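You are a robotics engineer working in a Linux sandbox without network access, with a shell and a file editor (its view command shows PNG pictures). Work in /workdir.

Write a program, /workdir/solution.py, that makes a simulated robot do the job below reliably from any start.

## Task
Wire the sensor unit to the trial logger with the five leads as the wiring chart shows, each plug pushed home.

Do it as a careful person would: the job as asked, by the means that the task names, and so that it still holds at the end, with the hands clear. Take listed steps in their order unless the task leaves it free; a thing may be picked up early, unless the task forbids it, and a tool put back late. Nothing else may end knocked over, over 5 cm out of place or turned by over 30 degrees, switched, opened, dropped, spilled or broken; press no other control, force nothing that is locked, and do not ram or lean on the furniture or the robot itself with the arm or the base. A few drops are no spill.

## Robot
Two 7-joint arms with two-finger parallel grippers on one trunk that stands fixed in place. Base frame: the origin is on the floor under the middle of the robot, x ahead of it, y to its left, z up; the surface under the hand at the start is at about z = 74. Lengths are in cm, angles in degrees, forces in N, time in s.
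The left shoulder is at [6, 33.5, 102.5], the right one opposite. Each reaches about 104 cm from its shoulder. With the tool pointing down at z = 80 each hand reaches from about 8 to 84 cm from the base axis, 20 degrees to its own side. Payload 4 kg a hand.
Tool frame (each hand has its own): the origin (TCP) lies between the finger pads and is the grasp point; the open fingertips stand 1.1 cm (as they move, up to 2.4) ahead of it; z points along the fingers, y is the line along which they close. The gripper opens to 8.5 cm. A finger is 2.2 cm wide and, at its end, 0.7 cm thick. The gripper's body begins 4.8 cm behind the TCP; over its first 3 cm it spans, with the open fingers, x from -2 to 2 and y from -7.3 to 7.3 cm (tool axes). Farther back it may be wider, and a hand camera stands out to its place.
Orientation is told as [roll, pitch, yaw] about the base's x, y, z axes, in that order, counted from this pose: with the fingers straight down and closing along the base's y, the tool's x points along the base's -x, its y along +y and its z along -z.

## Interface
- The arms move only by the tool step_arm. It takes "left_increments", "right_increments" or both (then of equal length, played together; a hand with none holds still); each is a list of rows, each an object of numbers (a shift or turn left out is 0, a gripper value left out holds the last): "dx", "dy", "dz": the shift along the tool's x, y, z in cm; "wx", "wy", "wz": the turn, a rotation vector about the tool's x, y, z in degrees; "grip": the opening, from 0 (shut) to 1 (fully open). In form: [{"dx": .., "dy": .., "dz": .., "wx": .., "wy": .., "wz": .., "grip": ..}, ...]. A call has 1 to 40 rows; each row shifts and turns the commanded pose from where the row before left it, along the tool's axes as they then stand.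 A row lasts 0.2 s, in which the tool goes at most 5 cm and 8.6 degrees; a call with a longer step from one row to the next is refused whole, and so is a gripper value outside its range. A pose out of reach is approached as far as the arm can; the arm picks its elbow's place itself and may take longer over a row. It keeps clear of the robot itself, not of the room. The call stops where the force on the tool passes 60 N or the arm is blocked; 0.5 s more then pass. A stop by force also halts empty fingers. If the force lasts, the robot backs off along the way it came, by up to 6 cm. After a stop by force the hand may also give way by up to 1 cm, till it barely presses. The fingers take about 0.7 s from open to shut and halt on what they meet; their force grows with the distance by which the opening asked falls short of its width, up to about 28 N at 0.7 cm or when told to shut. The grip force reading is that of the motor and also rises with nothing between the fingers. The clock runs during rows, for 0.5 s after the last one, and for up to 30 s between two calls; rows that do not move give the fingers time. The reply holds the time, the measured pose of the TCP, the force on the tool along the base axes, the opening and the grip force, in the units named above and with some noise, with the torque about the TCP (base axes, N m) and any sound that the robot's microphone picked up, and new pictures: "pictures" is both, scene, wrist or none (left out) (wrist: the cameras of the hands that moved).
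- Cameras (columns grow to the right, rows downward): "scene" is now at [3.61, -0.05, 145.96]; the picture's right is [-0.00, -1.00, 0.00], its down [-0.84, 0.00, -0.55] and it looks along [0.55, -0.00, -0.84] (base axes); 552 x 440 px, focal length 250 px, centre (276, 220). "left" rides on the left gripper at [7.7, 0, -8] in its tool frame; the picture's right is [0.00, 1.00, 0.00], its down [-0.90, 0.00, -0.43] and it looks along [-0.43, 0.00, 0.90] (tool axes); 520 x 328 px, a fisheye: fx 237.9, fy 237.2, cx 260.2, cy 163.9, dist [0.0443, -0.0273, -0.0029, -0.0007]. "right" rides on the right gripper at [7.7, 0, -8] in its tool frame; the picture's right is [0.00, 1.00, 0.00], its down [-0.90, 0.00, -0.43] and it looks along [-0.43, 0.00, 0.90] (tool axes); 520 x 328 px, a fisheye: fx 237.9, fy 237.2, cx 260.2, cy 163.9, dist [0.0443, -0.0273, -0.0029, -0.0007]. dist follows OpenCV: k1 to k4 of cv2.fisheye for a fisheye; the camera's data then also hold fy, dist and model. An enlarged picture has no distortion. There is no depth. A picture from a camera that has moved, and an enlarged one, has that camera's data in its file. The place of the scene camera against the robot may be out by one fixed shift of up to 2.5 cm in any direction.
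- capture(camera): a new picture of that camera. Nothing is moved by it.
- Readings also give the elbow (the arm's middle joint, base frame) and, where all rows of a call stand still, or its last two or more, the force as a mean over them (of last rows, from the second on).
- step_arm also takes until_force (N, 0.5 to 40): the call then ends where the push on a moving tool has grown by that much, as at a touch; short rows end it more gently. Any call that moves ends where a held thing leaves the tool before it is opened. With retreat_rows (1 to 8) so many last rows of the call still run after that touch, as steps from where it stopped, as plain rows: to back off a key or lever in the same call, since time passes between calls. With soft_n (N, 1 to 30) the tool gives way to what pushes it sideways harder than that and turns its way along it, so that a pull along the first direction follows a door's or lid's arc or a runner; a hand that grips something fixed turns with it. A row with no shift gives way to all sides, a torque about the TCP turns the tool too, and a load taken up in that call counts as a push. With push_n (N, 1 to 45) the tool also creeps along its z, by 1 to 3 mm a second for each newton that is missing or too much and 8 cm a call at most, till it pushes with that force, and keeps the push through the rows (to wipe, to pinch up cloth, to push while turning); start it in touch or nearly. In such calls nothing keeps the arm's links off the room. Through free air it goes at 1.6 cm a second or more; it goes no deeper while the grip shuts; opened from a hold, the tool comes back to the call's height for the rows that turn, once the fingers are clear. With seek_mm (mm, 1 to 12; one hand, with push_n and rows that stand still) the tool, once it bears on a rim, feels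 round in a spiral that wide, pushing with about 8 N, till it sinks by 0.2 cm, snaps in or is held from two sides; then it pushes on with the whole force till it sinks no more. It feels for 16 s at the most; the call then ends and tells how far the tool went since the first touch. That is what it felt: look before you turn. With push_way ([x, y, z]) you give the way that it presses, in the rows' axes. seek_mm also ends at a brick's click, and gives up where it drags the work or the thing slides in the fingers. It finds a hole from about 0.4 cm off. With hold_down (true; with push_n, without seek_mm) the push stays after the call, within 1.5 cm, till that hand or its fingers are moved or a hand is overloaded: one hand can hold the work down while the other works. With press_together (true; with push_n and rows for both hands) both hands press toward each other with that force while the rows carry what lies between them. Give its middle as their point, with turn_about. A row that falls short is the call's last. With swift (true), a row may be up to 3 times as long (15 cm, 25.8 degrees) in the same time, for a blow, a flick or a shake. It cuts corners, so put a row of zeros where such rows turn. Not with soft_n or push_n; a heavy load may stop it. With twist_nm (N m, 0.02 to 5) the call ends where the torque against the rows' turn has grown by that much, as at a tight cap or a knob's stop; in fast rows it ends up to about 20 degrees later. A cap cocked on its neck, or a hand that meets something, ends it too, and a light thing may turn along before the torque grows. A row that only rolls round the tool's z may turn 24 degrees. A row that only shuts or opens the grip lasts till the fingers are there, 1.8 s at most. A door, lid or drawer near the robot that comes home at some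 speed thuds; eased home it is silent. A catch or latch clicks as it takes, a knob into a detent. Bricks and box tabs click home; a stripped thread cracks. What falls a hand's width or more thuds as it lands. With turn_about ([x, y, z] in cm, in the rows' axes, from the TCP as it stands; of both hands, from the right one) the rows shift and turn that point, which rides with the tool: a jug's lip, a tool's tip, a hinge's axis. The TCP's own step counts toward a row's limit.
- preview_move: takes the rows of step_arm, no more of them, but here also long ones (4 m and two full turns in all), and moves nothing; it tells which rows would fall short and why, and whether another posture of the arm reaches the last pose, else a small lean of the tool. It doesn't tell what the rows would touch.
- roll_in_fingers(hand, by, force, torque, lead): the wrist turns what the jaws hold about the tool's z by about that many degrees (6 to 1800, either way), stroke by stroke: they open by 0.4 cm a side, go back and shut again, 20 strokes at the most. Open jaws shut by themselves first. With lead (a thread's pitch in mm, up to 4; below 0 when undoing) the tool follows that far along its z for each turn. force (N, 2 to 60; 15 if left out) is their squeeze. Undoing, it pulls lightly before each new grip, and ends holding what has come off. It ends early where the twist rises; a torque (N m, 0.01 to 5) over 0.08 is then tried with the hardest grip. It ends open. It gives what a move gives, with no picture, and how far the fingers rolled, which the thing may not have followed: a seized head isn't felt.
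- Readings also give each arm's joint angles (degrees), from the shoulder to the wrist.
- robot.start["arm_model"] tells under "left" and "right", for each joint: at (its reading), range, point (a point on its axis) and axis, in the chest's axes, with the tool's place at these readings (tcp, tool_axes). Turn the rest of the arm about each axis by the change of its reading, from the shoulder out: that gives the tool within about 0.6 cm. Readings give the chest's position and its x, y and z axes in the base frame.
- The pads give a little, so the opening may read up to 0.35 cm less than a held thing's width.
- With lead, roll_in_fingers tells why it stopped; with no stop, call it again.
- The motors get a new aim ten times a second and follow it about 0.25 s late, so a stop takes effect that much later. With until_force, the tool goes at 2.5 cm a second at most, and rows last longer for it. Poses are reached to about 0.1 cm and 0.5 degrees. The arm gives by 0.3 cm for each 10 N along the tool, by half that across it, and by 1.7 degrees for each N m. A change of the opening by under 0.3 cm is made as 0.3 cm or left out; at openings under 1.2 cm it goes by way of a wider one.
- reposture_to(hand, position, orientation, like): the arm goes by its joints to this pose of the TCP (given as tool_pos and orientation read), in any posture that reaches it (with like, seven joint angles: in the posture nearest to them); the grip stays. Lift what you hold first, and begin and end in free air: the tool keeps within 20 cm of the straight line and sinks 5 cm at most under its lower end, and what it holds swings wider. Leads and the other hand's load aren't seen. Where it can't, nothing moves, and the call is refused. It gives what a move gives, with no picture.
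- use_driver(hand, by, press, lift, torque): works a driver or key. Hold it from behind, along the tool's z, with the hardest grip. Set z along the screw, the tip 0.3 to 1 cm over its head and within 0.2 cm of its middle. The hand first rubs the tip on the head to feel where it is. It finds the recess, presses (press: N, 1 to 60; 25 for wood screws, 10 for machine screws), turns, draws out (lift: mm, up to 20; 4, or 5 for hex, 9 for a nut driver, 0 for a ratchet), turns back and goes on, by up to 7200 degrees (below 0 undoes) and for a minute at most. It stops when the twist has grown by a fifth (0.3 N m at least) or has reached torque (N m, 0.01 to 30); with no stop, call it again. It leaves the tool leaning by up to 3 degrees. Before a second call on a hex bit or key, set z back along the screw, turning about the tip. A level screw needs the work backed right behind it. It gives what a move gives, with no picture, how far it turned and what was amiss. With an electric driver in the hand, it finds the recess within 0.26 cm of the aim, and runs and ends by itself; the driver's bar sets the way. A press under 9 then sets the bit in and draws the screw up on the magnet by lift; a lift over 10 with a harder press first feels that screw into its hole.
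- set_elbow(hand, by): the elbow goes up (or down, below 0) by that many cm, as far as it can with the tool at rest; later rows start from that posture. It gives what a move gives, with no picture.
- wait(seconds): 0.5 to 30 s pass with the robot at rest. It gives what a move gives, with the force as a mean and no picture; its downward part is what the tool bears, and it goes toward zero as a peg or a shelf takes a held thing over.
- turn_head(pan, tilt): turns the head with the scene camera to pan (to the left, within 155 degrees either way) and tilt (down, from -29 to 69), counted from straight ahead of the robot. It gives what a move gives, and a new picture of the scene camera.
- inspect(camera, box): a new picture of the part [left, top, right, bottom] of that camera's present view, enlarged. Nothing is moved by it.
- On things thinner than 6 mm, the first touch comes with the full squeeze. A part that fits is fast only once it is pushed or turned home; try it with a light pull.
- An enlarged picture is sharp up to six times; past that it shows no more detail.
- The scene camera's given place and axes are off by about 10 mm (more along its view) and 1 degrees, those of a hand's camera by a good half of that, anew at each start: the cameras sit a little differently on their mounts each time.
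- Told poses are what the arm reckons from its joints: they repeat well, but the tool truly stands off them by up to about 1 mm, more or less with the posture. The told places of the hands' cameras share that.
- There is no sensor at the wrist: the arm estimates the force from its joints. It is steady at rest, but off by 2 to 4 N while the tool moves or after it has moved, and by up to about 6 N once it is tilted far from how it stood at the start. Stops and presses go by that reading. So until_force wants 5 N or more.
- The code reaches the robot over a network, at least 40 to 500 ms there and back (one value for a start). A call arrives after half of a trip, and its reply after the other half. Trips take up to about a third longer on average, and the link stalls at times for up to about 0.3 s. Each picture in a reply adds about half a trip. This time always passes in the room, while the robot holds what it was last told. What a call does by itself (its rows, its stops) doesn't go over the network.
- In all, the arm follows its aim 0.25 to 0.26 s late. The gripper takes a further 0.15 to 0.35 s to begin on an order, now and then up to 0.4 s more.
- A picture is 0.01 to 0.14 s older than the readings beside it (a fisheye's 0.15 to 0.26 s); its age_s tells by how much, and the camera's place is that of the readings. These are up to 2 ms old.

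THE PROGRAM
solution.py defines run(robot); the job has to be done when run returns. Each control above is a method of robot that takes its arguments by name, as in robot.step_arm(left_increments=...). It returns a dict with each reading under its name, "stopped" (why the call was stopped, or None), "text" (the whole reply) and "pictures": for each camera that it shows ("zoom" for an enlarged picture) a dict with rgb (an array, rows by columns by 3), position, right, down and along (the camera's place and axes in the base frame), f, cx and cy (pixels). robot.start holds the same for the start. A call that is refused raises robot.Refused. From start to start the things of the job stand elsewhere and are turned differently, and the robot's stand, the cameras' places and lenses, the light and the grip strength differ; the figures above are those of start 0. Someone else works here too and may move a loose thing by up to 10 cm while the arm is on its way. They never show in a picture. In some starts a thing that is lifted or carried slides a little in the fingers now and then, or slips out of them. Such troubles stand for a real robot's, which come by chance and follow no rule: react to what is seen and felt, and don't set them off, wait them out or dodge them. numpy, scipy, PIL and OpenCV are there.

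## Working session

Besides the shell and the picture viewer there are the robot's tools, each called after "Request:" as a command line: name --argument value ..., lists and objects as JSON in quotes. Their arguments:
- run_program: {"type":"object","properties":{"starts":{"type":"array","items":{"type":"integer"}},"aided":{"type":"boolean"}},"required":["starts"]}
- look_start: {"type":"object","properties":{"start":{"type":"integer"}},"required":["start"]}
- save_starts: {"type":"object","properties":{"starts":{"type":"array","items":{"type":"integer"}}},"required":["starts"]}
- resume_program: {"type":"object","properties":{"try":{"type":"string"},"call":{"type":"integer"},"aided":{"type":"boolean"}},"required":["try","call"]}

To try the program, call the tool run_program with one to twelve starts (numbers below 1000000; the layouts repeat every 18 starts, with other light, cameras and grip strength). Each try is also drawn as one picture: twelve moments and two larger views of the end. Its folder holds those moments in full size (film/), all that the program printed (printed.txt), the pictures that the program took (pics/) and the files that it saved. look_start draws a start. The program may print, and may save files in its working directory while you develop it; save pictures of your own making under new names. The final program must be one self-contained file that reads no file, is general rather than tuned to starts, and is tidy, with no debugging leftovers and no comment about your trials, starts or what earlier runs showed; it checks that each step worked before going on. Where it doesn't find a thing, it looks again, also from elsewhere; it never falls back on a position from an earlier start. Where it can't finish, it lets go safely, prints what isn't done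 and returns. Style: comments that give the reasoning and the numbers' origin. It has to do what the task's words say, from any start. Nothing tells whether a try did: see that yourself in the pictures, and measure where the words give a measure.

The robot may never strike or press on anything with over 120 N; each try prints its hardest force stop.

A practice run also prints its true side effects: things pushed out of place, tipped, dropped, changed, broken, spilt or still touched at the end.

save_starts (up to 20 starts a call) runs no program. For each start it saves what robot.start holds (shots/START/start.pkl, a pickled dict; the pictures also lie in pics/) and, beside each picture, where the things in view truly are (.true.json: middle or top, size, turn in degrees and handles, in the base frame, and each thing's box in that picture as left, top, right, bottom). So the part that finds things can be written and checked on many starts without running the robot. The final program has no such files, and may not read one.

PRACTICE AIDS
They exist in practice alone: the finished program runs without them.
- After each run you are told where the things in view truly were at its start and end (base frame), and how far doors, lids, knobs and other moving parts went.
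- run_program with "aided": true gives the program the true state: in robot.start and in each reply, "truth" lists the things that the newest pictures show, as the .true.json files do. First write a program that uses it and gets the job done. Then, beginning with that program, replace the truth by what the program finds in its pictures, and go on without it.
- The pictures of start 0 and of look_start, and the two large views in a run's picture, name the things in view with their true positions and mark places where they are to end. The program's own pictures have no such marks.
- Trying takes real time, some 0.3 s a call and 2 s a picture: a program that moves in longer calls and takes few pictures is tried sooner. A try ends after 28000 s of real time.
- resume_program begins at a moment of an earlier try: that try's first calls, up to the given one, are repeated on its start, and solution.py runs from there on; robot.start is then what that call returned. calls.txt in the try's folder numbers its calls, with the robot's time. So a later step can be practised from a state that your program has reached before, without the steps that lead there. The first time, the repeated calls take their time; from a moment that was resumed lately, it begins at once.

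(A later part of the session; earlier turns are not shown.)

```bash
cd /workdir && cat src/p6_bench.py src/p4_chart.py hooks.py summ.py pic.py
```

```text
# ---------------------------------------------------------------------------
# What is where on the bench
# ---------------------------------------------------------------------------
def corners_of(xs, ys, zs):
    return np.array(list(itertools.product(xs, ys, zs)), float)


def solve_sightings(sightings, boxes, mount, mount_spread, box_spread):
    """The camera's mount and the boxes' poses that explain ring sightings, each given as (picture,
    box index, socket index, pixel). Also gives the median miss in pixels."""
    def unpack(x):
        return (mount + x[:6] * mount_spread,
                [b.moved(b.middle + d[:3], b.yaw + d[3]) for b, d in zip(boxes, x[6:].reshape(-1, 4) * box_spread)])

    def misses(x):
        trial, moved = unpack(x)
        return np.array([picture.remounted(trial).project(moved[which].socket(index)) - pixel
                         for picture, which, index, pixel in sightings])

    def residuals(x):
        miss = misses(x).ravel() / 0.4             # rings are found to about 0.4 px
        return np.r_[miss / (1 + (miss / 2) ** 2) ** 0.25, x]

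    x = least_squares(residuals, np.zeros(6 + 4 * len(boxes))).x
    return *unpack(x), float(np.median(np.linalg.norm(misses(x), axis=1)))


class Table:
    """The table top as some pictures show it, redrawn level at the height of lying plugs."""

    def __init__(self, pictures, plan, boxes, standing):
        self.plan, self.boxes, self.eye = plan, boxes, pictures[0].position
        rgb, seen = plan.draw(pictures)
        self.behind_box = [self.shadow_of(box.corners(0.15)) for box in boxes]
        self.open = seen & ~np.any(self.behind_box, 0)
        near_boxes = np.min([box.distance(plan.points[::4, ::4]) for box in boxes], 0) < 45
        sample = rgb[::4, ::4][self.open[::4, ::4] & near_boxes]
        brightness = sample.sum(1)
        self.colour = np.median(sample[brightness > 0.6 * np.percentile(brightness, 75)], 0)
        self.maps = colour_maps(rgb, self.colour)
        for socket in standing:                    # plugs that are in are no longer looked for
            seen &= ~self.shadow_of(socket + corners_of((-1.2, 1.2), (-1.2, 1.2), (0, 4.5)))
        for values in self.maps.values():
            values *= seen
        self.maps["red"] *= ~self.behind_box[0]
        for hidden in self.behind_box:
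            self.maps["white"] *= ~hidden
            self.maps["black"] *= ~hidden

    def shadow_of(self, points):
        """The cells that a convex thing hides from the camera."""
        rays = points - self.eye
        ground = self.eye + rays * ((self.plan.middle[2] - self.eye[2]) / np.minimum(rays[:, 2:], -0.5))
        mask = np.zeros(self.plan.points.shape[:2], np.uint8)
        return cv2.fillConvexPoly(mask, cv2.convexHull(np.round(self.plan.cell(ground)).astype(np.int32)), 1) > 0

    def plugs(self, colour, least=0.68):
        return [plug for score, plug in find_plugs(self.plan, self.maps, colour) if score > least]

    def crowding(self, plug):
        """The area (cm^2) of other leads where the fingers come down beside the barrel."""
        along, across = np.meshgrid(np.arange(-2.4, 0.6, 0.1), np.arange(-2.2, 2.21, 0.1))
        points = plug.at(along) + across[..., None] * unit(np.cross(UP, plug.axis))
        others = np.max([self.maps[colour] for colour in COLOURS if colour != plug.colour], 0)
        values = cv2.remap(others, self.plan.cell(points).astype(np.float32), None, cv2.INTER_LINEAR)
        return float(values[(values > 0.4) & (np.abs(across) > 0.6)].sum() * 0.01)

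    def trace(self, first, second):
        """The cord between two plugs: the cheapest path, where its own colour is cheap, and other
        cords and the boxes, which may hide it, cost less than bare table."""
        own = self.maps[first.colour]
        cover = np.max([self.maps[colour] for colour in COLOURS] + self.behind_box, 0)
        cost = cv2.resize(1 + (1 - blur(own, 0.6)) ** 2 * (30 - 20 * cover), None, fx=0.5, fy=0.5,
                          interpolation=cv2.INTER_AREA)
        index = np.arange(cost.size).reshape(cost.shape)
        pairs = [(index[:, :-1], index[:, 1:], 1), (index[:-1], index[1:], 1),
                 (index[:-1, :-1], index[1:, 1:], 1.41), (index[:-1, 1:], index[1:, :-1], 1.41)]
        a, b = (np.concatenate([pair[k].ravel() for pair in pairs]) for k in (0, 1))
        lengths = np.concatenate([np.full(pair[0].size, pair[2]) for pair in pairs])
        graph = csr_matrix(((cost.flat[a] + cost.flat[b]) * lengths, (a, b)), (cost.size,) * 2)
        cells = (self.plan.cell([first.at(-3.0), second.at(-3.0)])[:, ::-1] / 2).astype(int)
        start, node = np.ravel_multi_index(cells.T, cost.shape, mode="clip")
        before = dijkstra(graph, directed=False, indices=start, return_predecessors=True)[1]
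        path = [node]
        while path[-1] != start:
            path.append(before[path[-1]])
        return self.plan.place(2 * np.array(np.unravel_index(path[::-1], cost.shape)[::-1]).T + 0.5)

    def along(self, image, points):
        return cv2.remap(image, self.plan.cell(points)[None].astype(np.float32), None, cv2.INTER_LINEAR)[0]

    def covered(self, colour, cord):
        """How many cm of a cord lie under each other lead."""
        gone = self.along(cv2.dilate(self.maps[colour], np.ones((2, 2))), cord) < 0.3
        return {other: 2 * self.plan.step * float(self.along(self.maps[other], cord)[gone].sum())
                for other in COLOURS if other != colour}

    def room(self, colour):
        """For each cell, how far it is from the nearest other lead."""
        others = np.max([self.maps[other] for other in COLOURS if other != colour], 0)
        return cv2.distanceTransform((others < 0.5).astype(np.uint8), cv2.DIST_L2, 5) * self.plan.step

    def pinned(self, cord):
        """The box that stands on the cord, if any."""
        return next((box for box in self.boxes if (box.distance(cord) < -0.05).sum() * 2 * self.plan.step > 1.5), None)


# ---------------------------------------------------------------------------
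# The wiring chart. Each row has a sensor label, a swatch in the lead's colour and a logger label.
# The words are set in the same type as on the boxes, so they are matched as shapes.
# ---------------------------------------------------------------------------
def find_swatches(picture, table, boxes):
    """The corners (top left, top right, bottom right, bottom left) of the four coloured swatches."""
    maps = colour_maps(picture.rgb, table)
    allowed = np.ones(picture.rgb.shape[:2], np.uint8)
    for box in boxes:
        cv2.fillConvexPoly(allowed, cv2.convexHull(picture.project(box.corners(0.5)).astype(np.int32)), 0)
    pixels_per_cm = picture.focal[0] / np.linalg.norm(boxes[0].middle - picture.position)
    bridge = np.ones((3, 2 * int(5 * pixels_per_cm) + 1), np.uint8)     # across the word on a swatch
    colours, patches = COLOURS[:4], []
    for colour in colours:
        mask = cv2.morphologyEx((maps[colour] > 0.6) * allowed, cv2.MORPH_CLOSE, bridge)
        quads = []
        for contour in cv2.findContours(mask, cv2.RETR_EXTERNAL, cv2.CHAIN_APPROX_NONE)[0]:
            points = contour[:, 0].astype(float)
            quad = points[(points @ np.array([[-1, -1], [1, -1], [1, 1], [-1, 1]]).T).argmax(0)]
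            if cv2.contourArea(contour) > max(15 * pixels_per_cm ** 2, 0.6 * cv2.contourArea(np.float32(quad))):
                quads.append(quad)
        patches.append(quads)
    # The swatches stand in one column; other coloured things in the room do not.
    columns = sorted(itertools.product(*patches), key=lambda quads: np.std(quads, 0).sum())
    if not columns:
        raise Trouble("the chart's swatches are not in view")
    return dict(zip(colours, columns[0]))


def word_shape(ink):
    """The word in a strip (ink high), cut to its size and scaled to a common one; None if blank."""
    paper, full = np.percentile(ink, [40, 98])
    ink = np.clip((ink - paper) / max(full - paper, 1e-3), 0, 1).astype(np.float32)
    _, _, stats, _ = cv2.connectedComponentsWithStats((ink > 0.5).astype(np.uint8))
    height = len(ink)
    letters = np.array([(x, y, x + w, y + h) for x, y, w, h, _ in stats[1:] if y > 0 and y + h < height < 5 * h])
    if len(letters) == 0:
        return None
    (left, top), (right, bottom) = letters[:, :2].min(0), letters[:, 2:].max(0)
    shape = blur(cv2.resize(ink[top:bottom, left:right], (96, 24), interpolation=cv2.INTER_AREA), 1.6).ravel()
    return unit(shape - shape.mean())


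def read_labels(pictures, box):
    """The shapes of the five words in front of a box's sockets."""
    plans = [Plan(box.point((index - 2) * PITCH, -2.6), box.yaw, (1.95, 1.1), 0.03) for index in range(5)]
    shapes = [word_shape(paleness(plan.draw(pictures)[0])) for plan in plans]
    if any(shape is None for shape in shapes):
        raise Trouble("a socket's label is not legible")
    return np.array(shapes)


def match_words(words, labels):
    """Which label each word is, and the worst of the five likenesses. What all five have in
    common (such as a leading "CH") is taken off first, so that only their differences count."""
    if any(word is None for word in words):
        return None, -1.0
    likeness = unit(words - np.mean(words, 0)) @ unit(labels - labels.mean(0)).T
    rows, order = linear_sum_assignment(-likeness)
    return order, likeness[rows, order].min()


def read_chart(picture, swatches, labels):
    """For each lead's colour, its socket's index on the sensor unit and on the logger."""
    colours = sorted(swatches, key=lambda colour: swatches[colour][:, 1].mean())
    ends = np.array([[(swatches[c][0] + swatches[c][3]) / 2, (swatches[c][1] + swatches[c][2]) / 2] for c in colours])
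    # The white swatch does not stand out from the card: its row is the one left over. The chart
    # is redrawn square for each place that this row might have, and the words decide.
    width, pitch, readings = 240, 80, []
    for white in range(5):
        rows = [row for row in range(5) if row != white]
        square = np.array([[(width, (row + 0.5) * pitch), (2 * width, (row + 0.5) * pitch)] for row in rows])
        homography, _ = cv2.findHomography(ends.reshape(-1, 2), square.reshape(-1, 2))
        ink = -cv2.warpPerspective(picture.rgb, homography, (3 * width, 5 * pitch)).mean(2).reshape(5, pitch, -1)
        strips = (ink[:, :, int(0.22 * width):int(0.98 * width)], ink[:, :, int(2.03 * width):int(2.65 * width)])
        orders, likenesses = zip(*(match_words([word_shape(row) for row in strip], words)
                                   for strip, words in zip(strips, labels)))
        readings.append((min(likenesses), colours[:white] + ["white"] + colours[white:], orders))
    likeness, colours, orders = max(readings, key=lambda reading: reading[0])
    if likeness < 0.5:
        raise Trouble("the chart's words do not match the labels")
    return {colour: (int(orders[0][row]), int(orders[1][row])) for row, colour in enumerate(colours)}


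# ======================= development hooks =======================
import time as _time, traceback as _tb, json as _json
_LOG = open("log.txt", "w")
def log(*a):
    print(*a, file=_LOG, flush=True)
def _f(v):
    if isinstance(v, Plug): return f"<{v.colour} {np.round(v.middle,2).tolist()} az{azimuth_of(v.axis):.1f} el{elevation_of(v.axis):.1f}>"
    if isinstance(v, Box): return f"<box {np.round(v.middle,2).tolist()} {v.yaw:.1f}>"
    if isinstance(v, End): return _f(v[1:3])
    if isinstance(v, list) and v and all(isinstance(x, np.ndarray) and x.size == 7 for x in v): return _f(v[-1]) + "v" * (len(v) - 1)
    if isinstance(v, Arm): return v.hand
    if isinstance(v, (Picture, Plan)): return "."
    if isinstance(v, np.ndarray): return str(np.round(v, 2).tolist() if v.size != 7 else np.round(v).astype(int).tolist()).replace(' ', '') if v.size < 8 else "arr"
    if isinstance(v, (list, tuple)): return "[" + " ".join(_f(x) for x in v[:12]) + "]"
    if isinstance(v, dict) and any(isinstance(k, tuple) for k in v): return "{}"
    if isinstance(v, dict): return "{" + " ".join(f"{k}:{_f(x)}" for k, x in v.items()) + "}"
    if isinstance(v, (float, np.floating)): return f"{v:.2f}"
    return str(v)
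class _Spy:
    def __init__(s, robot):
        s._r = robot; s.start = robot.start; s.Refused = robot.Refused; s.n = 0; s.p = 0; s.colour = "?"
    def __getattr__(s, name):
        def call(**k):
            try: r = getattr(s._r, name)(**k)
            except s.Refused as e:
                log("   REFUSED", name, e); raise
            s.n += 1
            s.p = s.p + len(r.get("pictures") or {})
            hand = k.get("hand") or next((h for h in SIDE if h + "_increments" in k), None)
            extra = [l for l in r["text"].split("\n") if l and not l.startswith(("left_", "right_", "chest", "head", "clock", "left j", "right j"))]
            if name == "preview_move": log(f"   #{s.n} preview {hand}", r["text"][:130].replace("\n", " "))
            elif hand:
                if k.get(hand + "_increments") != [{}] or len(k) > 1:
                    o = r[hand + "_orientation"]
                    log(f"   #{s.n} {name[:4]} t{r['clock']} {hand[0]} {r[hand+'_tool_pos']} o{o[1]},{o[2]} F{r[hand+'_contact_force']} w{r[hand+'_width']}/{r[hand+'_finger_force']} q{np.round(r[hand+'_joint angles']).astype(int).tolist()}".replace(", ", ","), " | ".join(extra)[:260])
            else: log(f"   #{s.n} {name} {k.get('camera','')} pic{s.p}")
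            for t in r.get("truth") or []:
                if "plug" in t["name"] and t["name"].startswith(getattr(s, "colour", "?")) and t["foot_top_z"][1] > 76 and hand and name != "preview_move" and k.get(hand + "_increments") != [{}]:
                    log("        true", t["centre"], "tilt", t.get("tilt"))
            return r
        return call
def _wrap(owner, name, before=False):
    f = owner[name] if isinstance(owner, dict) else getattr(owner, name)
    def g(*a, **k):
        if before: log(">>", name, _f([x for x in a if not isinstance(x, (Job, Table))]))
        try: r = f(*a, **k)
        except Trouble as e:
            log("!!", name, e); raise
        if r is not None or not before: log("  =", name, _f(r))
        return r
    if isinstance(owner, dict): owner[name] = g
    else: setattr(owner, name, g)
for _n in ("solve_sightings", "fit_plug", "read_chart", "measure_rise"): _wrap(globals(), _n)
_wrap(Table, "crowding")
_pin = Table.pinned
def _pin2(self, cord):
    r = _pin(self, cord)
    return r
Table.pinned = _pin2
for _n in [n for n, v in vars(Job).items() if callable(v) and not isinstance(v, staticmethod) and n not in ("__init__", "socket", "gap", "fits", "route", "route_to", "tether", "hindrance", "clear_places", "work", "ways_in", "table_from", "refine_box", "measure_hold", "sight_plug", "loose_ends", "try_plugging_anyhow")]: _wrap(Job, _n, True)
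_tb0 = track_box
def track_box(p, box, shift, turn):
    r = _tb0(p, box, shift, turn)
    if shift != 5 or turn != 4.5: log("  = track", _f(r))
    return r
_take = Job.take
def _take2(self, arm, p, plug, *a):
    self.robot.colour = plug.colour
    return _take(self, arm, p, plug, *a)
_le = Job.loose_ends
def _le2(self):
    r = _le(self)
    for e in r: log("     end", _f(e[:3]), "UNDER" if e.under else "", "hind", _f(float(self.hindrance(e.other, self.socket(e.plug.colour, e.which)))) if e.other else "")
    return r
Job.loose_ends = _le2
_tip = Job.tip_box
def _tip2(self, *a):
    _tip(self, *a)
    self.head.enlarge([b.corners(3) for b in self.boxes])
Job.tip_box = _tip2
_wrap(Job, "measure_hold"); _wrap(Job, "refine_box")
Job.take = _take2
_run = run
def run(robot):
    t = _time.time()
    try: _run(_Spy(robot))
    except Exception:
        log(_tb.format_exc()); print(_tb.format_exc()[-200:])
    log("real", _time.time() - t)
import sys,re,glob
for run in sys.argv[1:]:
  for d in sorted(glob.glob(f'/workdir/runs/{run}*')):
    try: L=open(d+'/log.txt').read().split('\n')
    except OSError: continue
    out=[]; t=0
    for i,l in enumerate(L):
        m=re.search(r' t([\d.]+) ',l)
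        if m: t=float(m.group(1))
        if l.startswith('>> plug_in'):
            m=re.match(r'>> plug_in \[<(\w+) .*?> (\d) \[([\d.]+) (\w+) <.*?el([\d.]+)',l); out.append(f'{m[1]}{m[2]}{m[4][0].upper()}{float(m[5]):.0f}c{float(m[3]):.0f}@{i}')
        elif l.startswith('>> shift'): out.append('SHIFT-'+l.split('<')[1].split()[0]+f'@{i}')
        elif l.startswith(('>> tip_box','>> press_home','>> revisit','>> unplug','>> try_drag','>> rescue','>> search')): out.append(l.split()[1].upper()+f'@{i}')
        elif l.startswith('  = measure_rise'): out.append('r'+l.split()[-1])
        elif l.startswith('!!') and not (L[i-1].startswith('!!')): out.append(f'[{l[3:70]}@{i}]')
        elif 'seek' in l or 'felt' in l: out.append(f'seek@{i}')
        elif 'REFUSED' in l: out.append(f'REF@{i}')
        elif 'heard' in l and 'snap' not in l: out.append(l[l.index('heard'):][:20]+f'@{i}')
        elif l.startswith('Traceback'): out.append('CRASH '+L[-3][:100] +L[-4][:100])
    print(d.split('/')[-1],f't={t:.0f}',' '.join(out),'\n')
# python3 pic.py run out cols scale n1 n2 ...   (n = pic number in log.txt; negative from the end)
import sys,glob
from mont import mont
fs=[f for f in sorted(glob.glob(f'/workdir/runs/{sys.argv[1]}/pics/*.png')) if '/000_' not in f]
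mont([fs[int(n)-1 if int(n)>0 else int(n)] for n in sys.argv[5:]],sys.argv[2],int(sys.argv[3]),float(sys.argv[4]))
```

```bash
cd /workdir && sed -n 1,300p src/p7_job.py
```

```text
# ---------------------------------------------------------------------------
# Grips
# ---------------------------------------------------------------------------
# For plugging in, a lying plug is taken with the hand leaning along it. Turned upright, it then
# hangs clear of the gripper's body, is pushed largely along the fingers and is in full view of
# the hand's camera. Other leans than the first serve where the wrist or the elbow is at its end.
LEANS = {50.0: 0, 60.0: 8, 40.0: 15}               # degrees: cost
GRIP_DEPTH = 0.55         # of the fingers' lower corner under the plug's axis: 0.15 cm over the table
GRIP_MARGIN = 1.0         # of the fingers from the barrel's front, as it slips about 0.5 cm when pushed
PICK_OPENING, RELEASE_OPENING = 2.8, 2.2           # the latter clears plugs in the next sockets
# Turn (to the arm's own side), lean and distance of the views from which a box is measured.
VIEWS = (90, 35, 25), (40, 30, 19), (110, 50, 19), (150, -5, 22), (185, -25, 18), (70, 15, 26), (120, 10, 19), (20, 10, 24)
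HOME = 0.25                                        # a plug that is home measures within 0.15 cm of it
CLOSE_UP = [160, 104, 360, 304]                    # the part of a hand picture round the held plug


def leaning_hold(colour, lean):
    """The plug in the tool frame, as it is meant to be held for plugging in."""
    axis = np.array([np.cos(np.radians(lean)), 0, np.sin(np.radians(lean))])
    ahead = GRIP_MARGIN + 2 * FINGER_HALF_WIDTH * axis[0] - BARREL_LENGTH / 2
    return Plug(colour, [-FINGER_HALF_WIDTH, 0, FINGER_END] + GRIP_DEPTH * np.cross([0, 1, 0], axis) + ahead * axis, axis)


def square_hold(colour, sense):
    """For shifting a plug, it is held from straight above, with the fingertips over any cords."""
    return Plug(colour, [0, 0, FINGER_END - 0.3], [sense, 0, 0])


def pose_holding(held, plug):
    """The pose in which the held plug lies where `plug` does."""
    sense = np.sign(held.axis[0])
    lean = np.degrees(np.arctan(held.axis[2] / held.axis[0])) + sense * elevation_of(plug.axis)
    return pose_with(held.middle, plug.middle, azimuth_of(sense * plug.axis), lean)


def upright_pose(held, tip, turn):
    """The pose in which the held plug points straight down with its tip at that place."""
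    return pose_with(held.at(TIP), tip, turn, np.degrees(np.arctan2(held.axis[2], held.axis[0])) - 90)


def way_down(grasp):
    """From high over a plug, by a pose from which the camera sees it ahead of the fingers."""
    return [shifted(grasp, 13 * UP), shifted(grasp, 7 * UP - 3 * heading(grasp[3])), grasp]


def way_in(held, socket, turn, back, lean):
    """From in front of a socket to just over it, and on to where the plug is home."""
    front = upright_pose(held, socket + back * heading(turn) + 6 * UP, turn) + [0, 0, lean / 10, 0, lean]
    return [front, upright_pose(held, socket + 0.8 * UP, turn), upright_pose(held, socket - 4 * UP, turn)]


HANDY = 160              # plans that cost more strain the joints, so the plug is rather laid anew
# How late a loose plug is due, the plug, its box's index, and, if there are such, the lead's other
# loose plug and the box that stands on the cord.
End = namedtuple("End", "cost plug which other under")


def first(entry):
    return entry[0]


def travel_cost(start, goal):
    change = np.abs(goal - start)
    return 0.1 * change.max(-1) + 0.03 * change.sum(-1)


# ---------------------------------------------------------------------------
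# The job
# ---------------------------------------------------------------------------
class Job:
    def __init__(self, robot):
        self.robot = robot
        self.arms = [Arm(robot, hand) for hand in SIDE]
        self.head = self.chart = self.table = None
        self.boxes = []                            # the sensor unit, then the logger
        self.height = TABLE_GUESS
        self.plugged = {}                          # (colour, box index): whether it was seen home
        self.attempts = Counter()

    def socket(self, colour, which):
        return self.boxes[which].socket(self.chart[colour][which])

    # --- Moving about --------------------------------------------------------------------------
    def gap(self, points):
        """How far each point keeps from the boxes, their plugs and the chart. The chart stands
        4 cm or more behind the boxes, leans back by over 30 degrees and is under 32 cm high."""
        height = points[..., 2] - self.height
        if not self.boxes:
            return np.maximum(60 - points[..., 0], height - 32)
        right, back, up = np.moveaxis([box.local(points) for box in self.boxes], -1, 0)
        chart = np.max([BOX_HALF_WIDTH + 4 + height / 2 - back.min(0), height - 32, np.abs(right).min(0) - 32], 0)
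        rows = np.max([np.abs(right) - 2 * PITCH - 1, np.abs(back) - 1, up - 7], 0)
        return np.min([chart, *rows[list({which for _, which in self.plugged})],
                       *(box.distance(points) for box in self.boxes)], 0)

    def fits(self, pose, opening, margin=0.25):
        return self.gap(pose[:3] + hand_shape(opening) @ tool_axes(*pose[3:]).T).min() > margin

    def route(self, arm, start, goal, tether=None):
        """The cost of the best way between two postures, and the postures that lead along it. It
        goes straight or by one of many random detours, well over the boxes and plugs, clear of
        the trunk and the other arm, and within a cord's length of `tether`."""
        middles = (start + goal) / 2 + np.random.default_rng(0).normal(size=(140, 7)) * np.linspace(0, 50, 140)[:, None]
        middles = middles[np.r_[True, np.isfinite(arm.linkage.strain(middles[1:]))]]
        paths = np.concatenate([np.linspace(start, middles, 7, axis=1), np.linspace(middles, goal, 7, axis=1)[:, 1:]], 1)
        tcp, tool, _, _ = arm.linkage.forward(paths.reshape(-1, 7))
        points = (tcp[:, None] + hand_shape(3.0, False) @ tool.transpose(0, 2, 1)).reshape(len(paths), 13, -1, 3)
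        tcp = tcp.reshape(len(paths), 13, 3)
        measures = [(points[..., 2].min(2), self.height + 12, 2), (self.gap(points).min(2), 3, 1),
                    (np.hypot(points[..., 0], points[..., 1]).min(2), 25, 2), (arm.side * tcp[..., 1], -25, 3)]
        if tether is not None:
            measures.append((-np.linalg.norm(tcp - tether, axis=2), 3 - CORD_LENGTH, 1))
        # Where an end of the way itself falls short of a bound, the way may do so by a little more.
        good = np.all([values.min(1) > min(bound, values[0, [0, -1]].min() - leeway)
                       for values, bound, leeway in measures], 0)
        cost = (travel_cost(start, middles) + travel_cost(middles, goal) + 3 * (np.arange(len(paths)) > 0)
                + 0.15 * np.linalg.norm(np.diff(tcp, axis=1), axis=2).sum(1))
        best = np.where(good, cost, np.inf).argmin()
        return (cost[best], [middles[best], goal] if best else [goal]) if good.any() else (np.inf, None)

    def route_to(self, arm, way):
        """The cost and the route to the best posture from which rows can go on along a way."""
        postures, cost = arm.linkage.postures(way)
        best = np.inf, None
        for k in np.argsort(cost + travel_cost(arm.posture, postures))[:4]:
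            travel, route = self.route(arm, arm.posture, postures[k])
            if cost[k] + travel < best[0]:
                best = cost[k] + travel, route
        return best

    def rest(self, arm):
        """Up out of the cords' way and to the resting pose, if need be by way of a few rows."""
        for _ in range(5):
            if arm.pose[2] < self.height + 12:
                arm.move(np.r_[arm.pose[:2], self.height + 14, arm.pose[3:]])
            _, route = self.route(arm, arm.posture, REST_JOINTS)
            if route:
                with suppress(Trouble):
                    return arm.swing(route, arm.rest_pose)
            toward = arm.rest_pose - arm.pose
            toward[3] = wrap(toward[3])
            arm.move(arm.pose + np.clip(toward, [-15, -15, -2, -20, -20], [15, 15, 12, 20, 20]))

    # --- Getting to know the bench -------------------------------------------------------------
    def refine_box(self, which, pictures, mount):
        """Sets a box's pose by its rings, and returns which sockets were seen free."""
        sightings = [(picture, 0, index, pixel) for picture in pictures
                     for index, pixel in sight_rings(picture, self.boxes[which])]
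        if sightings:
            self.boxes[which], = solve_sightings(sightings, [self.boxes[which]], mount, np.zeros(6), [0.3, 0.3, 0.07, 1])[1]
        return {index for _, _, index, _ in sightings}

    def find_boxes(self):
        top = self.height + BOX_HEIGHT
        whole = self.head.enlarge(corners_of((40, 90), (-50, 50), (top,)))
        rows = find_rows(whole, Plan([65, 0, top], -90, (55, 30), 0.2))
        close = self.head.enlarge([box.corners(4) for _, box, _ in rows])
        rows = find_rows(close, Plan((rows[0][1].middle + rows[1][1].middle) / 2, -90, (36, 20), 0.15))
        if min(score for score, _, _ in rows) < 0.25 or rows[0][2] == rows[1][2]:
            raise Trouble("the two boxes were not found")
        self.boxes = [box for _, box, red in sorted(rows, key=lambda row: not row[2])]
        for which in (0, 1):
            self.refine_box(which, [close], self.head.mount)
            self.boxes[which].learn_print([close])

    def calibrate_hand(self, arm, which):
        """Looks at a box's rings from several sides. That gives both the box's pose and the true
        place of the hand's camera, which is told to only about 1 cm."""
        sightings = []
        guess = box = self.boxes[which]
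        for turn, lean, distance in VIEWS:
            if len(sightings) >= 19:               # four views are enough
                break
            pose = viewing_pose(box.middle, arm.side * turn, lean, distance)
            _, route = self.route_to(arm, [pose, pose])
            if not route or not self.fits(pose, 4.0, 1.5):
                continue
            arm.swing(route, pose)
            picture = arm.picture()
            # Until the camera's place is known, the box may seem nearer or farther than it is.
            seen, match = max((track_box([picture], box.moved(box.middle + rise * UP, box.yaw), 5, 4.5)
                               for rise in np.arange(-2, 2.1, 0.5)), key=lambda result: result[1])
            new = [(picture, 0, index, pixel) for index, pixel in sight_rings(picture, seen)]
            if match > 0.4 and len(new) >= 3:
                sightings += new
                arm.mount, (box,), miss = solve_sightings(
                    sightings, [guess], np.zeros(6), [0.6, 0.6, 0.9, 0.6, 0.6, 0.6], [3, 3, 0.2, 3])
                if miss > 0.6:
                    raise Trouble("a box moved while it was measured")
        if len(sightings) < 13:
            raise Trouble(f"the {arm.hand} hand saw too little of the sockets")
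        self.boxes[which] = box

    def calibrate_head(self):
        """Sets the head camera's place by the measured rings; returns the labels' shapes."""
        pictures = [self.head.enlarge(box.corners(2)) for box in self.boxes]
        sightings = [(picture, which, index, pixel) for which, picture in enumerate(pictures)
                     for index, pixel in sight_rings(picture, track_box([picture], self.boxes[which], 5, 4.5)[0])]
        if len(sightings) < 7:
            raise Trouble("the head saw too little of the sockets")
        mount, boxes, miss = solve_sightings(sightings, self.boxes, np.zeros(6), [1.5, 1.5, 2, 1, 1, 1], [0.08] * 3 + [0.2])
        if miss > 1 or max(np.linalg.norm(new.middle - old.middle) for new, old in zip(boxes, self.boxes)) > 0.5:
            raise Trouble("a box moved while it was measured")
        self.head.mount = mount
        for picture, box in zip(pictures, self.boxes):
            box.learn_print([picture.remounted(mount)])
        return [read_labels([picture.remounted(mount)], box) for picture, box in zip(pictures, self.boxes)]

    def study_chart(self, labels):
        middle = (self.boxes[0].middle + self.boxes[1].middle) / 2
        wide = self.head.enlarge(middle + corners_of((5, 30), (-40, 40), (0, 30)))
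        swatches = np.array(list(find_swatches(wide, self.table.colour, self.boxes).values()))
        # The words reach 0.8 swatch widths to the sides, and the white row may lie above or below.
        low, high = swatches.min((0, 1)), swatches.max((0, 1))
        margin = (high - low) * [0.9, 0.4]
        close = self.head.enlarge(wide.position + wide.rays(np.array([low - margin, high + margin])) * 100)
        self.chart = read_chart(close, find_swatches(close, self.table.colour, self.boxes), labels)

    def survey(self):
        self.find_boxes()
        for which, arm in enumerate(self.arms):
            arm.grip(FULL_OPENING)
            self.calibrate_hand(arm, which)
            self.rest(arm)
        # A box may stand on a cord, so one height alone does not tell the table's.
        self.height = float(np.median([box.middle[2] - BOX_HEIGHT for box in self.boxes] + [TABLE_GUESS]))
        labels = self.calibrate_head()
        self.look()
        self.study_chart(labels)

    def table_from(self, pictures, plan):
        return Table(pictures, plan, self.boxes, [self.socket(*end) for end in self.plugged])

    def look(self):
        """With both arms at rest: the boxes and the table anew, as anything may have been moved."""
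        far = max(box.middle[0] for box in self.boxes) + 14
        pictures = [self.head.enlarge(corners_of((27, far), band, (self.height,)))
                    for band in ((-18, 18), (16, 52), (-52, -16))]
        for which, box in enumerate(self.boxes):
            seen, match = track_box(pictures, box, 13, 36)
            if match > 0.35 and (np.linalg.norm(seen.middle - box.middle) > 0.6 or abs(seen.yaw - box.yaw) > 3):
                self.boxes[which] = track_box(pictures, seen, 1, 4.5)[0]
        plan = Plan([(far + 16) / 2, 0, self.height + BARREL_RADIUS], -90, (62, (far - 16) / 2), 0.125)
        self.table = self.table_from(pictures, plan)

    # --- Taking a plug -------------------------------------------------------------------------
    def sight_plug(self, arm, plug):
        """The plug's exact pose, from the hand over it."""
        picture = arm.picture()
        table = self.table_from([picture], Plan(plug.middle, 0, (9, 9), 0.08))
        near = [found for found in table.plugs(plug.colour, 0.6)
                if np.linalg.norm(found.middle - plug.middle) < 2.5 and found.axis @ plug.axis > 0.9]
        if not near:
            raise Trouble(f"the {plug.colour} plug is no longer there")
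        across = np.cross(UP, near[0].axis)
        plug, seen = fit_plug([picture], near[0], [0.25 * near[0].axis, 0.2 * across, 0.04 * UP], [4 * UP, across])
        if seen < 0.5:
            raise Trouble(f"the {plug.colour} plug does not lie flat")
        return Plug(plug.colour, plug.middle, plug.axis * [1, 1, 0])

    def take(self, arm, route, held, plug, opening):
        """Closes the fingers on a plug, and returns the pose in which they did."""
        high, over, _ = way_down(pose_holding(held, plug))
        arm.swing(route, high)
        arm.go(over, opening=5.5)
        grasp = pose_holding(held, self.sight_plug(arm, plug))
        arm.go(shifted(grasp, 3.5 * UP), shifted(grasp, 2.2 * UP), opening=opening)
        arm.move(grasp, stride=1.0, until_force=12)
        if arm.pose[2] > grasp[2] + 0.45:
            raise Trouble("the fingers came down on something")
        arm.grip(0)
        self.check_grip(arm, held)
        return grasp

    @staticmethod
    def check_grip(arm, held):
        if abs(arm.read("width") - 2 * BARREL_RADIUS) > 0.22:
            raise Trouble(f"the {held.colour} plug is not in the fingers")

    def measure_hold(self, arm, held, picture):
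        """The held plug in the tool frame. The pads let it turn and slide only in their own plane.
        Seen from one side, tilt and distance trade off, so it is first taken to have moved little."""
        self.check_grip(arm, held)
        plug, pad = arm.in_room(held), arm.axes[:, 1]
        up = np.cross(pad, plug.axis)
        (tight, seen), (loose, seen_loose) = (
            fit_plug([picture], plug, [along * plug.axis, lift * up, 0.15 * pad], [tilt * pad, 1.5 * up], pivot=-0.8)
            for along, lift, tilt in ((0.2, 0.01, 1.0), (0.6, 0.15, 10.0)))
        if max(seen, seen_loose) < 0.6:
            raise Trouble(f"the {held.colour} plug sits askew in the fingers")
        return arm.in_tool(loose if seen_loose > seen + 0.06 else tight)

    # --- Plugging in ---------------------------------------------------------------------------
    def ways_in(self, arm, held, which):
        """Postures in front of the plug's socket, as (cost, posture, settings for way_in). The hand
        comes square to the row, between its neighbours; it may turn further where none are in."""
        index = self.chart[held.colour][which]
        hemmed = any(abs(self.chart[colour][k] - index) == 1 for colour, k in self.plugged if k == which)
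```

```bash
cd /workdir && sed -n 300,600p src/p7_job.py
```

```text
        hemmed = any(abs(self.chart[colour][k] - index) == 1 for colour, k in self.plugged if k == which)
        found = []
        for skew, (back, lean) in itertools.product((0, -10, 10) if hemmed else (0, -20, 20), ((9, 0), (7, 20))):
            settings = self.boxes[which].yaw - 90 + skew, back, lean
            postures, cost = arm.linkage.postures(way_in(held, self.socket(held.colour, which), *settings))
            found += [(c + abs(skew) * (0.5 + hemmed) + lean / 5, posture, settings) for c, posture in zip(cost, postures)]
        return found

    def plan_plugging(self, plug, which, tether, ways, leans=tuple(LEANS)):
        """The best way to bring a plug to its socket as (cost, arm, hold, route to the plug, route to
        the socket, settings for way_in), or None. `ways` keeps the ways in between calls."""
        pairs = []
        for arm, lean in itertools.product(self.arms, leans):
            held = leaning_hold(plug.colour, lean)
            grasp = pose_holding(held, plug)
            if self.fits(grasp, PICK_OPENING):
                for pick, pick_cost in zip(*arm.linkage.postures(way_down(grasp))):
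                    if (arm, lean) not in ways:
                        ways[arm, lean] = self.ways_in(arm, held, which)
                    for put_cost, put, settings in ways[arm, lean]:
                        strain = LEANS[lean] + pick_cost + put_cost
                        pairs.append((strain + travel_cost(arm.posture, pick) + 2 * travel_cost(pick, put),
                                      strain, arm, held, pick, put, settings))
        plans = []
        for _, strain, arm, held, pick, put, settings in sorted(pairs, key=first)[:12]:
            (fetch_cost, fetch), (carry_cost, carry) = self.route(arm, arm.posture, pick), self.route(arm, pick, put, tether)
            if fetch and carry:
                plans.append((strain + fetch_cost + 2 * carry_cost, arm, held, fetch, carry, settings))
                if len(plans) == 3:
                    break
        return min(plans, key=first, default=None)

    def enter_socket(self, arm, held, which, settings):
        """From in front of the socket until the pin stands in it. Returns the hold and its depth."""
        colour, turn = held.colour, settings[0]
        self.check_grip(arm, held)
        picture = arm.picture()
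        seen, match = track_box([picture], self.boxes[which], 12, 30)
        if match < 0.25:
            raise Trouble("the box is not where it was")
        self.boxes[which] = track_box([picture], seen, 1, 4.5)[0]
        self.refine_box(which, [picture], arm.mount)
        for _ in range(3):
            arm.go(upright_pose(held, self.socket(colour, which) + 0.9 * UP, turn))
            close = arm.picture(CLOSE_UP)
            held = self.measure_hold(arm, held, close)
            self.refine_box(which, [picture, close], arm.mount)
            socket = self.socket(colour, which)
            arm.go(upright_pose(held, socket + 0.6 * UP, turn))
            # The pin goes in freely for 1 cm and then meets the socket's spring.
            arm.move(upright_pose(held, socket - 1.7 * UP, turn), stride=0.3, until_force=8)
            if socket[2] - arm.in_room(held).at(TIP)[2] < 0.6:
                arm.play([{}], push_n=10, seek_mm=5, push_way=(-UP @ arm.axes).tolist())
            depth = socket[2] - arm.in_room(held).at(TIP)[2]
            if depth >= 0.6:
                return held, depth
        raise Trouble(f"the {colour} plug did not find its socket")

    def push(self, arm, distance, turn, **options):
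        """Straight down past the spring, which takes about 30 N, and eases off again. At that
        force the arm gives by 2 cm and the fingers would run forward by 0.5 cm."""
        arm.move(shifted(arm.pose, -(distance + 2.0) * UP + 0.5 * heading(turn)), stride=1.5, **options)
        for _ in range(3):
            force = arm.read("contact_force")[2]
            if force > 8:
                arm.move(shifted(arm.pose, (force - 4) / 13 * (UP - 0.2 * heading(turn))))

    def let_go(self, arm, colour, which):
        """Opens, draws back and returns how far the plug stands above home."""
        arm.grip(RELEASE_OPENING)
        arm.move(shifted(arm.pose, -5 * arm.axes[:, 2]), stride=1.5)
        return measure_rise(arm.picture(CLOSE_UP), colour, self.socket(colour, which))

    def see_home(self, arm, colour, which, rise, turn):
        """Notes whether a plug is home. If it stands proud, the fingers first shut round the sleeve
        and bear on the barrel's shoulder, where they cannot slip."""
        for _ in range(2):
            if rise is not None and rise > HOME:
                shoulder = self.socket(colour, which) + (BARREL_LENGTH + rise + 0.3) * UP
                arm.go(pose_with([FINGER_HALF_WIDTH, 0, FINGER_END], shoulder, turn, arm.pose[4]), stride=1.5)
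                arm.grip(0.5)
                self.push(arm, rise + 1.3, turn)
                rise = self.let_go(arm, colour, which)
        self.plugged[colour, which] = rise is not None and rise <= HOME

    def plug_in(self, plug, which, plan):
        _, arm, held, fetch, carry, settings = plan
        colour, grasp, carried = plug.colour, None, False
        try:
            grasp = self.take(arm, fetch, held, plug, PICK_OPENING)
            arm.go(shifted(grasp, 4 * UP), stride=2.0)
            held = self.measure_hold(arm, held, arm.picture(CLOSE_UP))
            arm.go(way_down(grasp)[0])
            carried = True
            arm.swing(carry, way_in(held, self.socket(colour, which), *settings)[0])
            held, depth = self.enter_socket(arm, held, which, settings)
        except Trouble:
            if grasp is not None and arm.read("width") > 0.2:      # lay it back where it was
                with suppress(Trouble):
                    if carried:
                        arm.move(shifted(arm.pose, 3 * UP), way_in(held, self.socket(colour, which), *settings)[0])
                        arm.swing(carry[:-1] + fetch[-1:], way_down(grasp)[0])
                    arm.move(shifted(grasp, 0.3 * UP), until_force=12)
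            arm.grip(PICK_OPENING)
            raise
        else:
            self.plugged[colour, which] = False
            self.push(arm, PIN_LENGTH - depth, settings[0])
            self.see_home(arm, colour, which, self.let_go(arm, colour, which), settings[0])
            arm.move(way_in(held, self.socket(colour, which), *settings)[0])
        finally:
            self.rest(arm)

    # --- Shifting a plug that cannot be taken as it lies -----------------------------------------
    def plan_shift(self, plug, goal, arms):
        """The best way to move a plug to `goal` as (cost, arm, hold, route), or None."""
        plans = []
        for arm, sense in itertools.product(arms, (1, -1)):
            held = square_hold(plug.colour, sense)
            grasp, drop = pose_holding(held, plug), pose_holding(held, goal)
            drop[3] = grasp[3] + wrap(drop[3] - grasp[3])
            if self.fits(grasp, RELEASE_OPENING, 0.1):
                cost, route = self.route_to(arm, way_down(grasp) + [drop, shifted(drop, 13 * UP)])
                if route:
                    plans.append((cost, arm, held, route))
        return min(plans, key=first, default=None)

    def shift(self, plug, goal, plan, lift):
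        _, arm, held, route = plan
        try:
            grasp = self.take(arm, route, held, plug, RELEASE_OPENING)
            drop = pose_holding(held, goal)
            arm.move(shifted(grasp, lift * UP), shifted(drop, max(lift, 1.5) * UP), stride=1.5, until_force=18)
            arm.move(shifted(drop, 0.1 * UP), stride=1.0, until_force=6)
        finally:
            arm.grip(3.5)
            self.rest(arm)

    def hindrance(self, plug, socket):
        """A cost for how a lead's other plug will lie once the first is in that socket. The cord
        turns it away from the socket and, as it sags, drags it to within about 33 cm."""
        away = (plug.middle - socket) * [1, 1, 0]
        drag = max(0, np.linalg.norm(away) - 33)
        left = Plug(plug.colour, plug.middle - drag * unit(away), unit(away) + (0.3 if drag else 1) * plug.axis)
        for cost, held in ((0, leaning_hold(plug.colour, 50.0)), (20, square_hold(plug.colour, 1))):
            if self.fits(pose_holding(held, left), PICK_OPENING + 2):
                return cost + drag / 2
        return 150

    def clear_places(self, colour, middles, anchor, reach):
        """Places for a plug, as (cost, plug), that leave room for the fingers. The cord comes from
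        `anchor`; it must stay slack and nearly in line, or it would turn the plug back."""
        room, places = self.table.room(colour), []
        for middle, bend in itertools.product(middles, (-24, -12, 0, 12, 24)):
            place = Plug(colour, np.r_[middle[:2], self.height + BARREL_RADIUS], heading(azimuth_of(middle - anchor) + bend))
            if middle[0] > 29 and abs(middle[1]) < 50 and np.linalg.norm((middle - anchor)[:2]) < reach:
                short = np.maximum(0, [3.5, 3.5, 1.5] - self.table.along(room, place.at([-2, 0, 3.5])))
                if short[:2].max() < 1.3 and self.gap(place.at([-2, TIP])).min() > 4:
                    places.append((0.3 * abs(bend) + 6 * short.sum(), place))
        return places

    def try_shifting(self, end):
        """Moves a plug to a near place from which it can well be plugged in."""
        plug, socket = end.plug, self.socket(end.plug.colour, 1 - end.which)
        anchor, reach = (end.other.middle, CORD_LENGTH + 4) if end.other else (socket, 34)
        places = []
        for cost, place in self.clear_places(plug.colour, plug.middle + corners_of(*[range(-24, 25, 2)] * 2, [0]), anchor, reach):
            cord = (place.middle - anchor)[:2]
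            places.append((cost + max(np.linalg.norm(place.middle - plug.middle), 3) + 0.1 * abs(abs(azimuth_of(place.axis)) - 90)
                           + 0.5 * max(0, reach - 6 - np.linalg.norm(cord)), place))
        ways, tried = {}, []
        for _, place in sorted(places, key=first):
            if (len(tried) < 16 and all(np.linalg.norm(place.at(3) - other.at(3)) > 3 for other in tried)
                    and self.fits(pose_holding(leaning_hold(plug.colour, 50.0), place), PICK_OPENING + 4)
                    and (not end.other or len(tried) > 3 or self.hindrance(place, socket) < 150)):
                tried.append(place)
                plan = self.plan_plugging(place, end.which, self.tether(end), ways, (50.0, 60.0))
                shift = plan and plan[0] < HANDY - 40 + 5 * len(tried) and self.plan_shift(plug, place, self.arms)
                if shift:
                    self.attempts["shift", plug.colour] += 1
                    self.shift(plug, place, shift, 2.5)
                    return True
        return False

    def tip_box(self, arm, touch, route, back):
        """Presses a fingertip on a box's rear edge and draws it back by 1.5 cm, which raises the
        front feet by about 2 cm. 20 N are enough to keep both finger and box from sliding."""
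        arm.grip(0)
        arm.swing(route, shifted(touch, 9 * UP))
        arm.go(shifted(touch, 0.6 * UP))
        row = dict(zip(("dx", "dy", "dz"), (0.25 * back @ arm.axes).tolist()))
        arm.play([{}] * 6 + [row] * 6, push_n=20, hold_down=True, push_way=(-UP @ arm.axes).tolist())

    def try_freeing(self, end):
        """A cord under a box is caught behind its feet. One hand tips the box back while the other
        swings the rearmost plug forward, until the cord runs straight past the box's corner."""
        box, plug, other = end.under, end.plug, end.other
        outward = np.sign(box.local(plug.middle)[0] - box.local(other.middle)[0])
        holder, puller = self.arms if outward > 0 else self.arms[::-1]
        past = [unit((box.point(outward * BOX_HALF_LENGTH, -BOX_HALF_WIDTH - ahead) - other.middle) * [1, 1, 0])
                for ahead in np.arange(2, 10, 0.5)]
        middles = [other.middle + (CORD_LENGTH + spare) * way for way in past for spare in (3, 5, 7, 9)]
        places = [(cost + np.linalg.norm(place.middle - plug.middle) / 2, place)
                  for cost, place in self.clear_places(plug.colour, middles, other.middle, np.inf)]
        goal = min(places, key=first)[1] if places else Plug(plug.colour, middles[17] + UP, past[4])
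        plan = self.plan_shift(plug, goal, [puller])
        edge = box.point(-4 * outward, BOX_HALF_WIDTH - 0.8)
        touches = [pose_with([FINGER_HALF_WIDTH, 0, FINGER_END + 0.05], edge, box.yaw - 90 - outward * skew, lean)
                   for skew, lean in itertools.product((0, 30), (-20, -35))]
        _, route, touch = min(((*self.route_to(holder, [shifted(touch, 9 * UP), touch]), touch) for touch in touches), key=first)
        if not (plan and route):
            return False
        self.attempts["free", plug.colour] += 1
        try:
            self.tip_box(holder, touch, route, heading(box.yaw + 90))
            self.shift(plug, goal, plan, 0.3)
        finally:
            if holder.pose[2] < touch[2] + 2:
                holder.move(shifted(touch, 0.2 * UP), stride=0.3)
                holder.move(shifted(touch, 9 * UP))
            self.rest(holder)
        box.middle[2] = self.height + BOX_HEIGHT
        return True

    # --- The order of work ---------------------------------------------------------------------
    def loose_ends(self):
        """A begun lead is finished first; then those on top go first, so that none is dragged along."""
        ends = []
        leftward = unit(self.boxes[0].middle - self.boxes[1].middle)
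        for colour in COLOURS:
            free = [which for which in (0, 1) if (colour, which) not in self.plugged]
            plugs = sorted(self.table.plugs(colour)[:len(free)], key=lambda plug: -plug.middle @ leftward) if free else []
            if len(plugs) == 2:
                cord = self.table.trace(*plugs)
                covered = sum(min(length, 0.3) for length in self.table.covered(colour, cord).values())
                ends += [End(100 + 200 * covered, plugs[k], k, plugs[1 - k], self.table.pinned(cord)) for k in free]
            elif plugs:
                which = min(free, key=lambda k: np.linalg.norm(self.socket(colour, k) - plugs[0].middle))
                ends.append(End(0 if len(free) == 1 else 300, plugs[0], which, None, None))
        return ends

    def tether(self, end):
        """Where the cord of a plug that is carried comes from."""
        return end.other.middle if end.other else self.socket(end.plug.colour, 1 - end.which) + 5 * UP

    def try_plugging(self, end, limit=HANDY):
        plan = self.table.crowding(end.plug) < 0.08 and self.plan_plugging(end.plug, end.which, self.tether(end), {})
        if not plan or plan[0] > limit:
            return False
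        self.attempts["plug", end.plug.colour, end.which] += 1
        self.plug_in(end.plug, end.which, plan)
        return True

    def try_plugging_anyhow(self, end):
        return self.try_plugging(end, np.inf)

    def step(self):
        """Does the best thing that can be done next; returns False if there is none."""
        options = []
        for end in self.loose_ends():
            colour = end.plug.colour
            if end.under and self.attempts["free", colour] < 4:
                depth = end.under.local(end.plug.middle)[1]
                options.append((100 * self.attempts["free", colour] - 200 - depth, self.try_freeing, end))
                continue
            cost = end.cost + 25 * self.attempts["plug", colour, end.which]
            if end.other:
                cost += self.hindrance(end.other, self.socket(colour, end.which))
            options += [(cost, self.try_plugging, end), (cost + 60, self.try_plugging_anyhow, end),
                        (end.cost + 35 + 30 * self.attempts["shift", colour], self.try_shifting, end)]
        return any(attempt(end) for _, attempt, end in sorted(options, key=first))

    def work(self):
        for arm in self.arms:
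            arm.move(np.r_[arm.rest_pose[0] - 6, arm.side * 45, arm.pose[2:]])
            self.rest(arm)
        self.head = Head(self.robot)
        self.survey()
        for _ in range(26):
            if len(self.plugged) == 10:
                break
            try:
                if not self.step():
                    print("nothing to do")
                    break
            except Trouble as trouble:
                print(trouble)
            self.look()
        for which, box in enumerate(self.boxes):
            picture = self.head.enlarge(box.corners(2))
            print([measure_rise(picture, colour, self.socket(colour, which)) for colour in COLOURS])


def run(robot):
    Job(robot).work()
```

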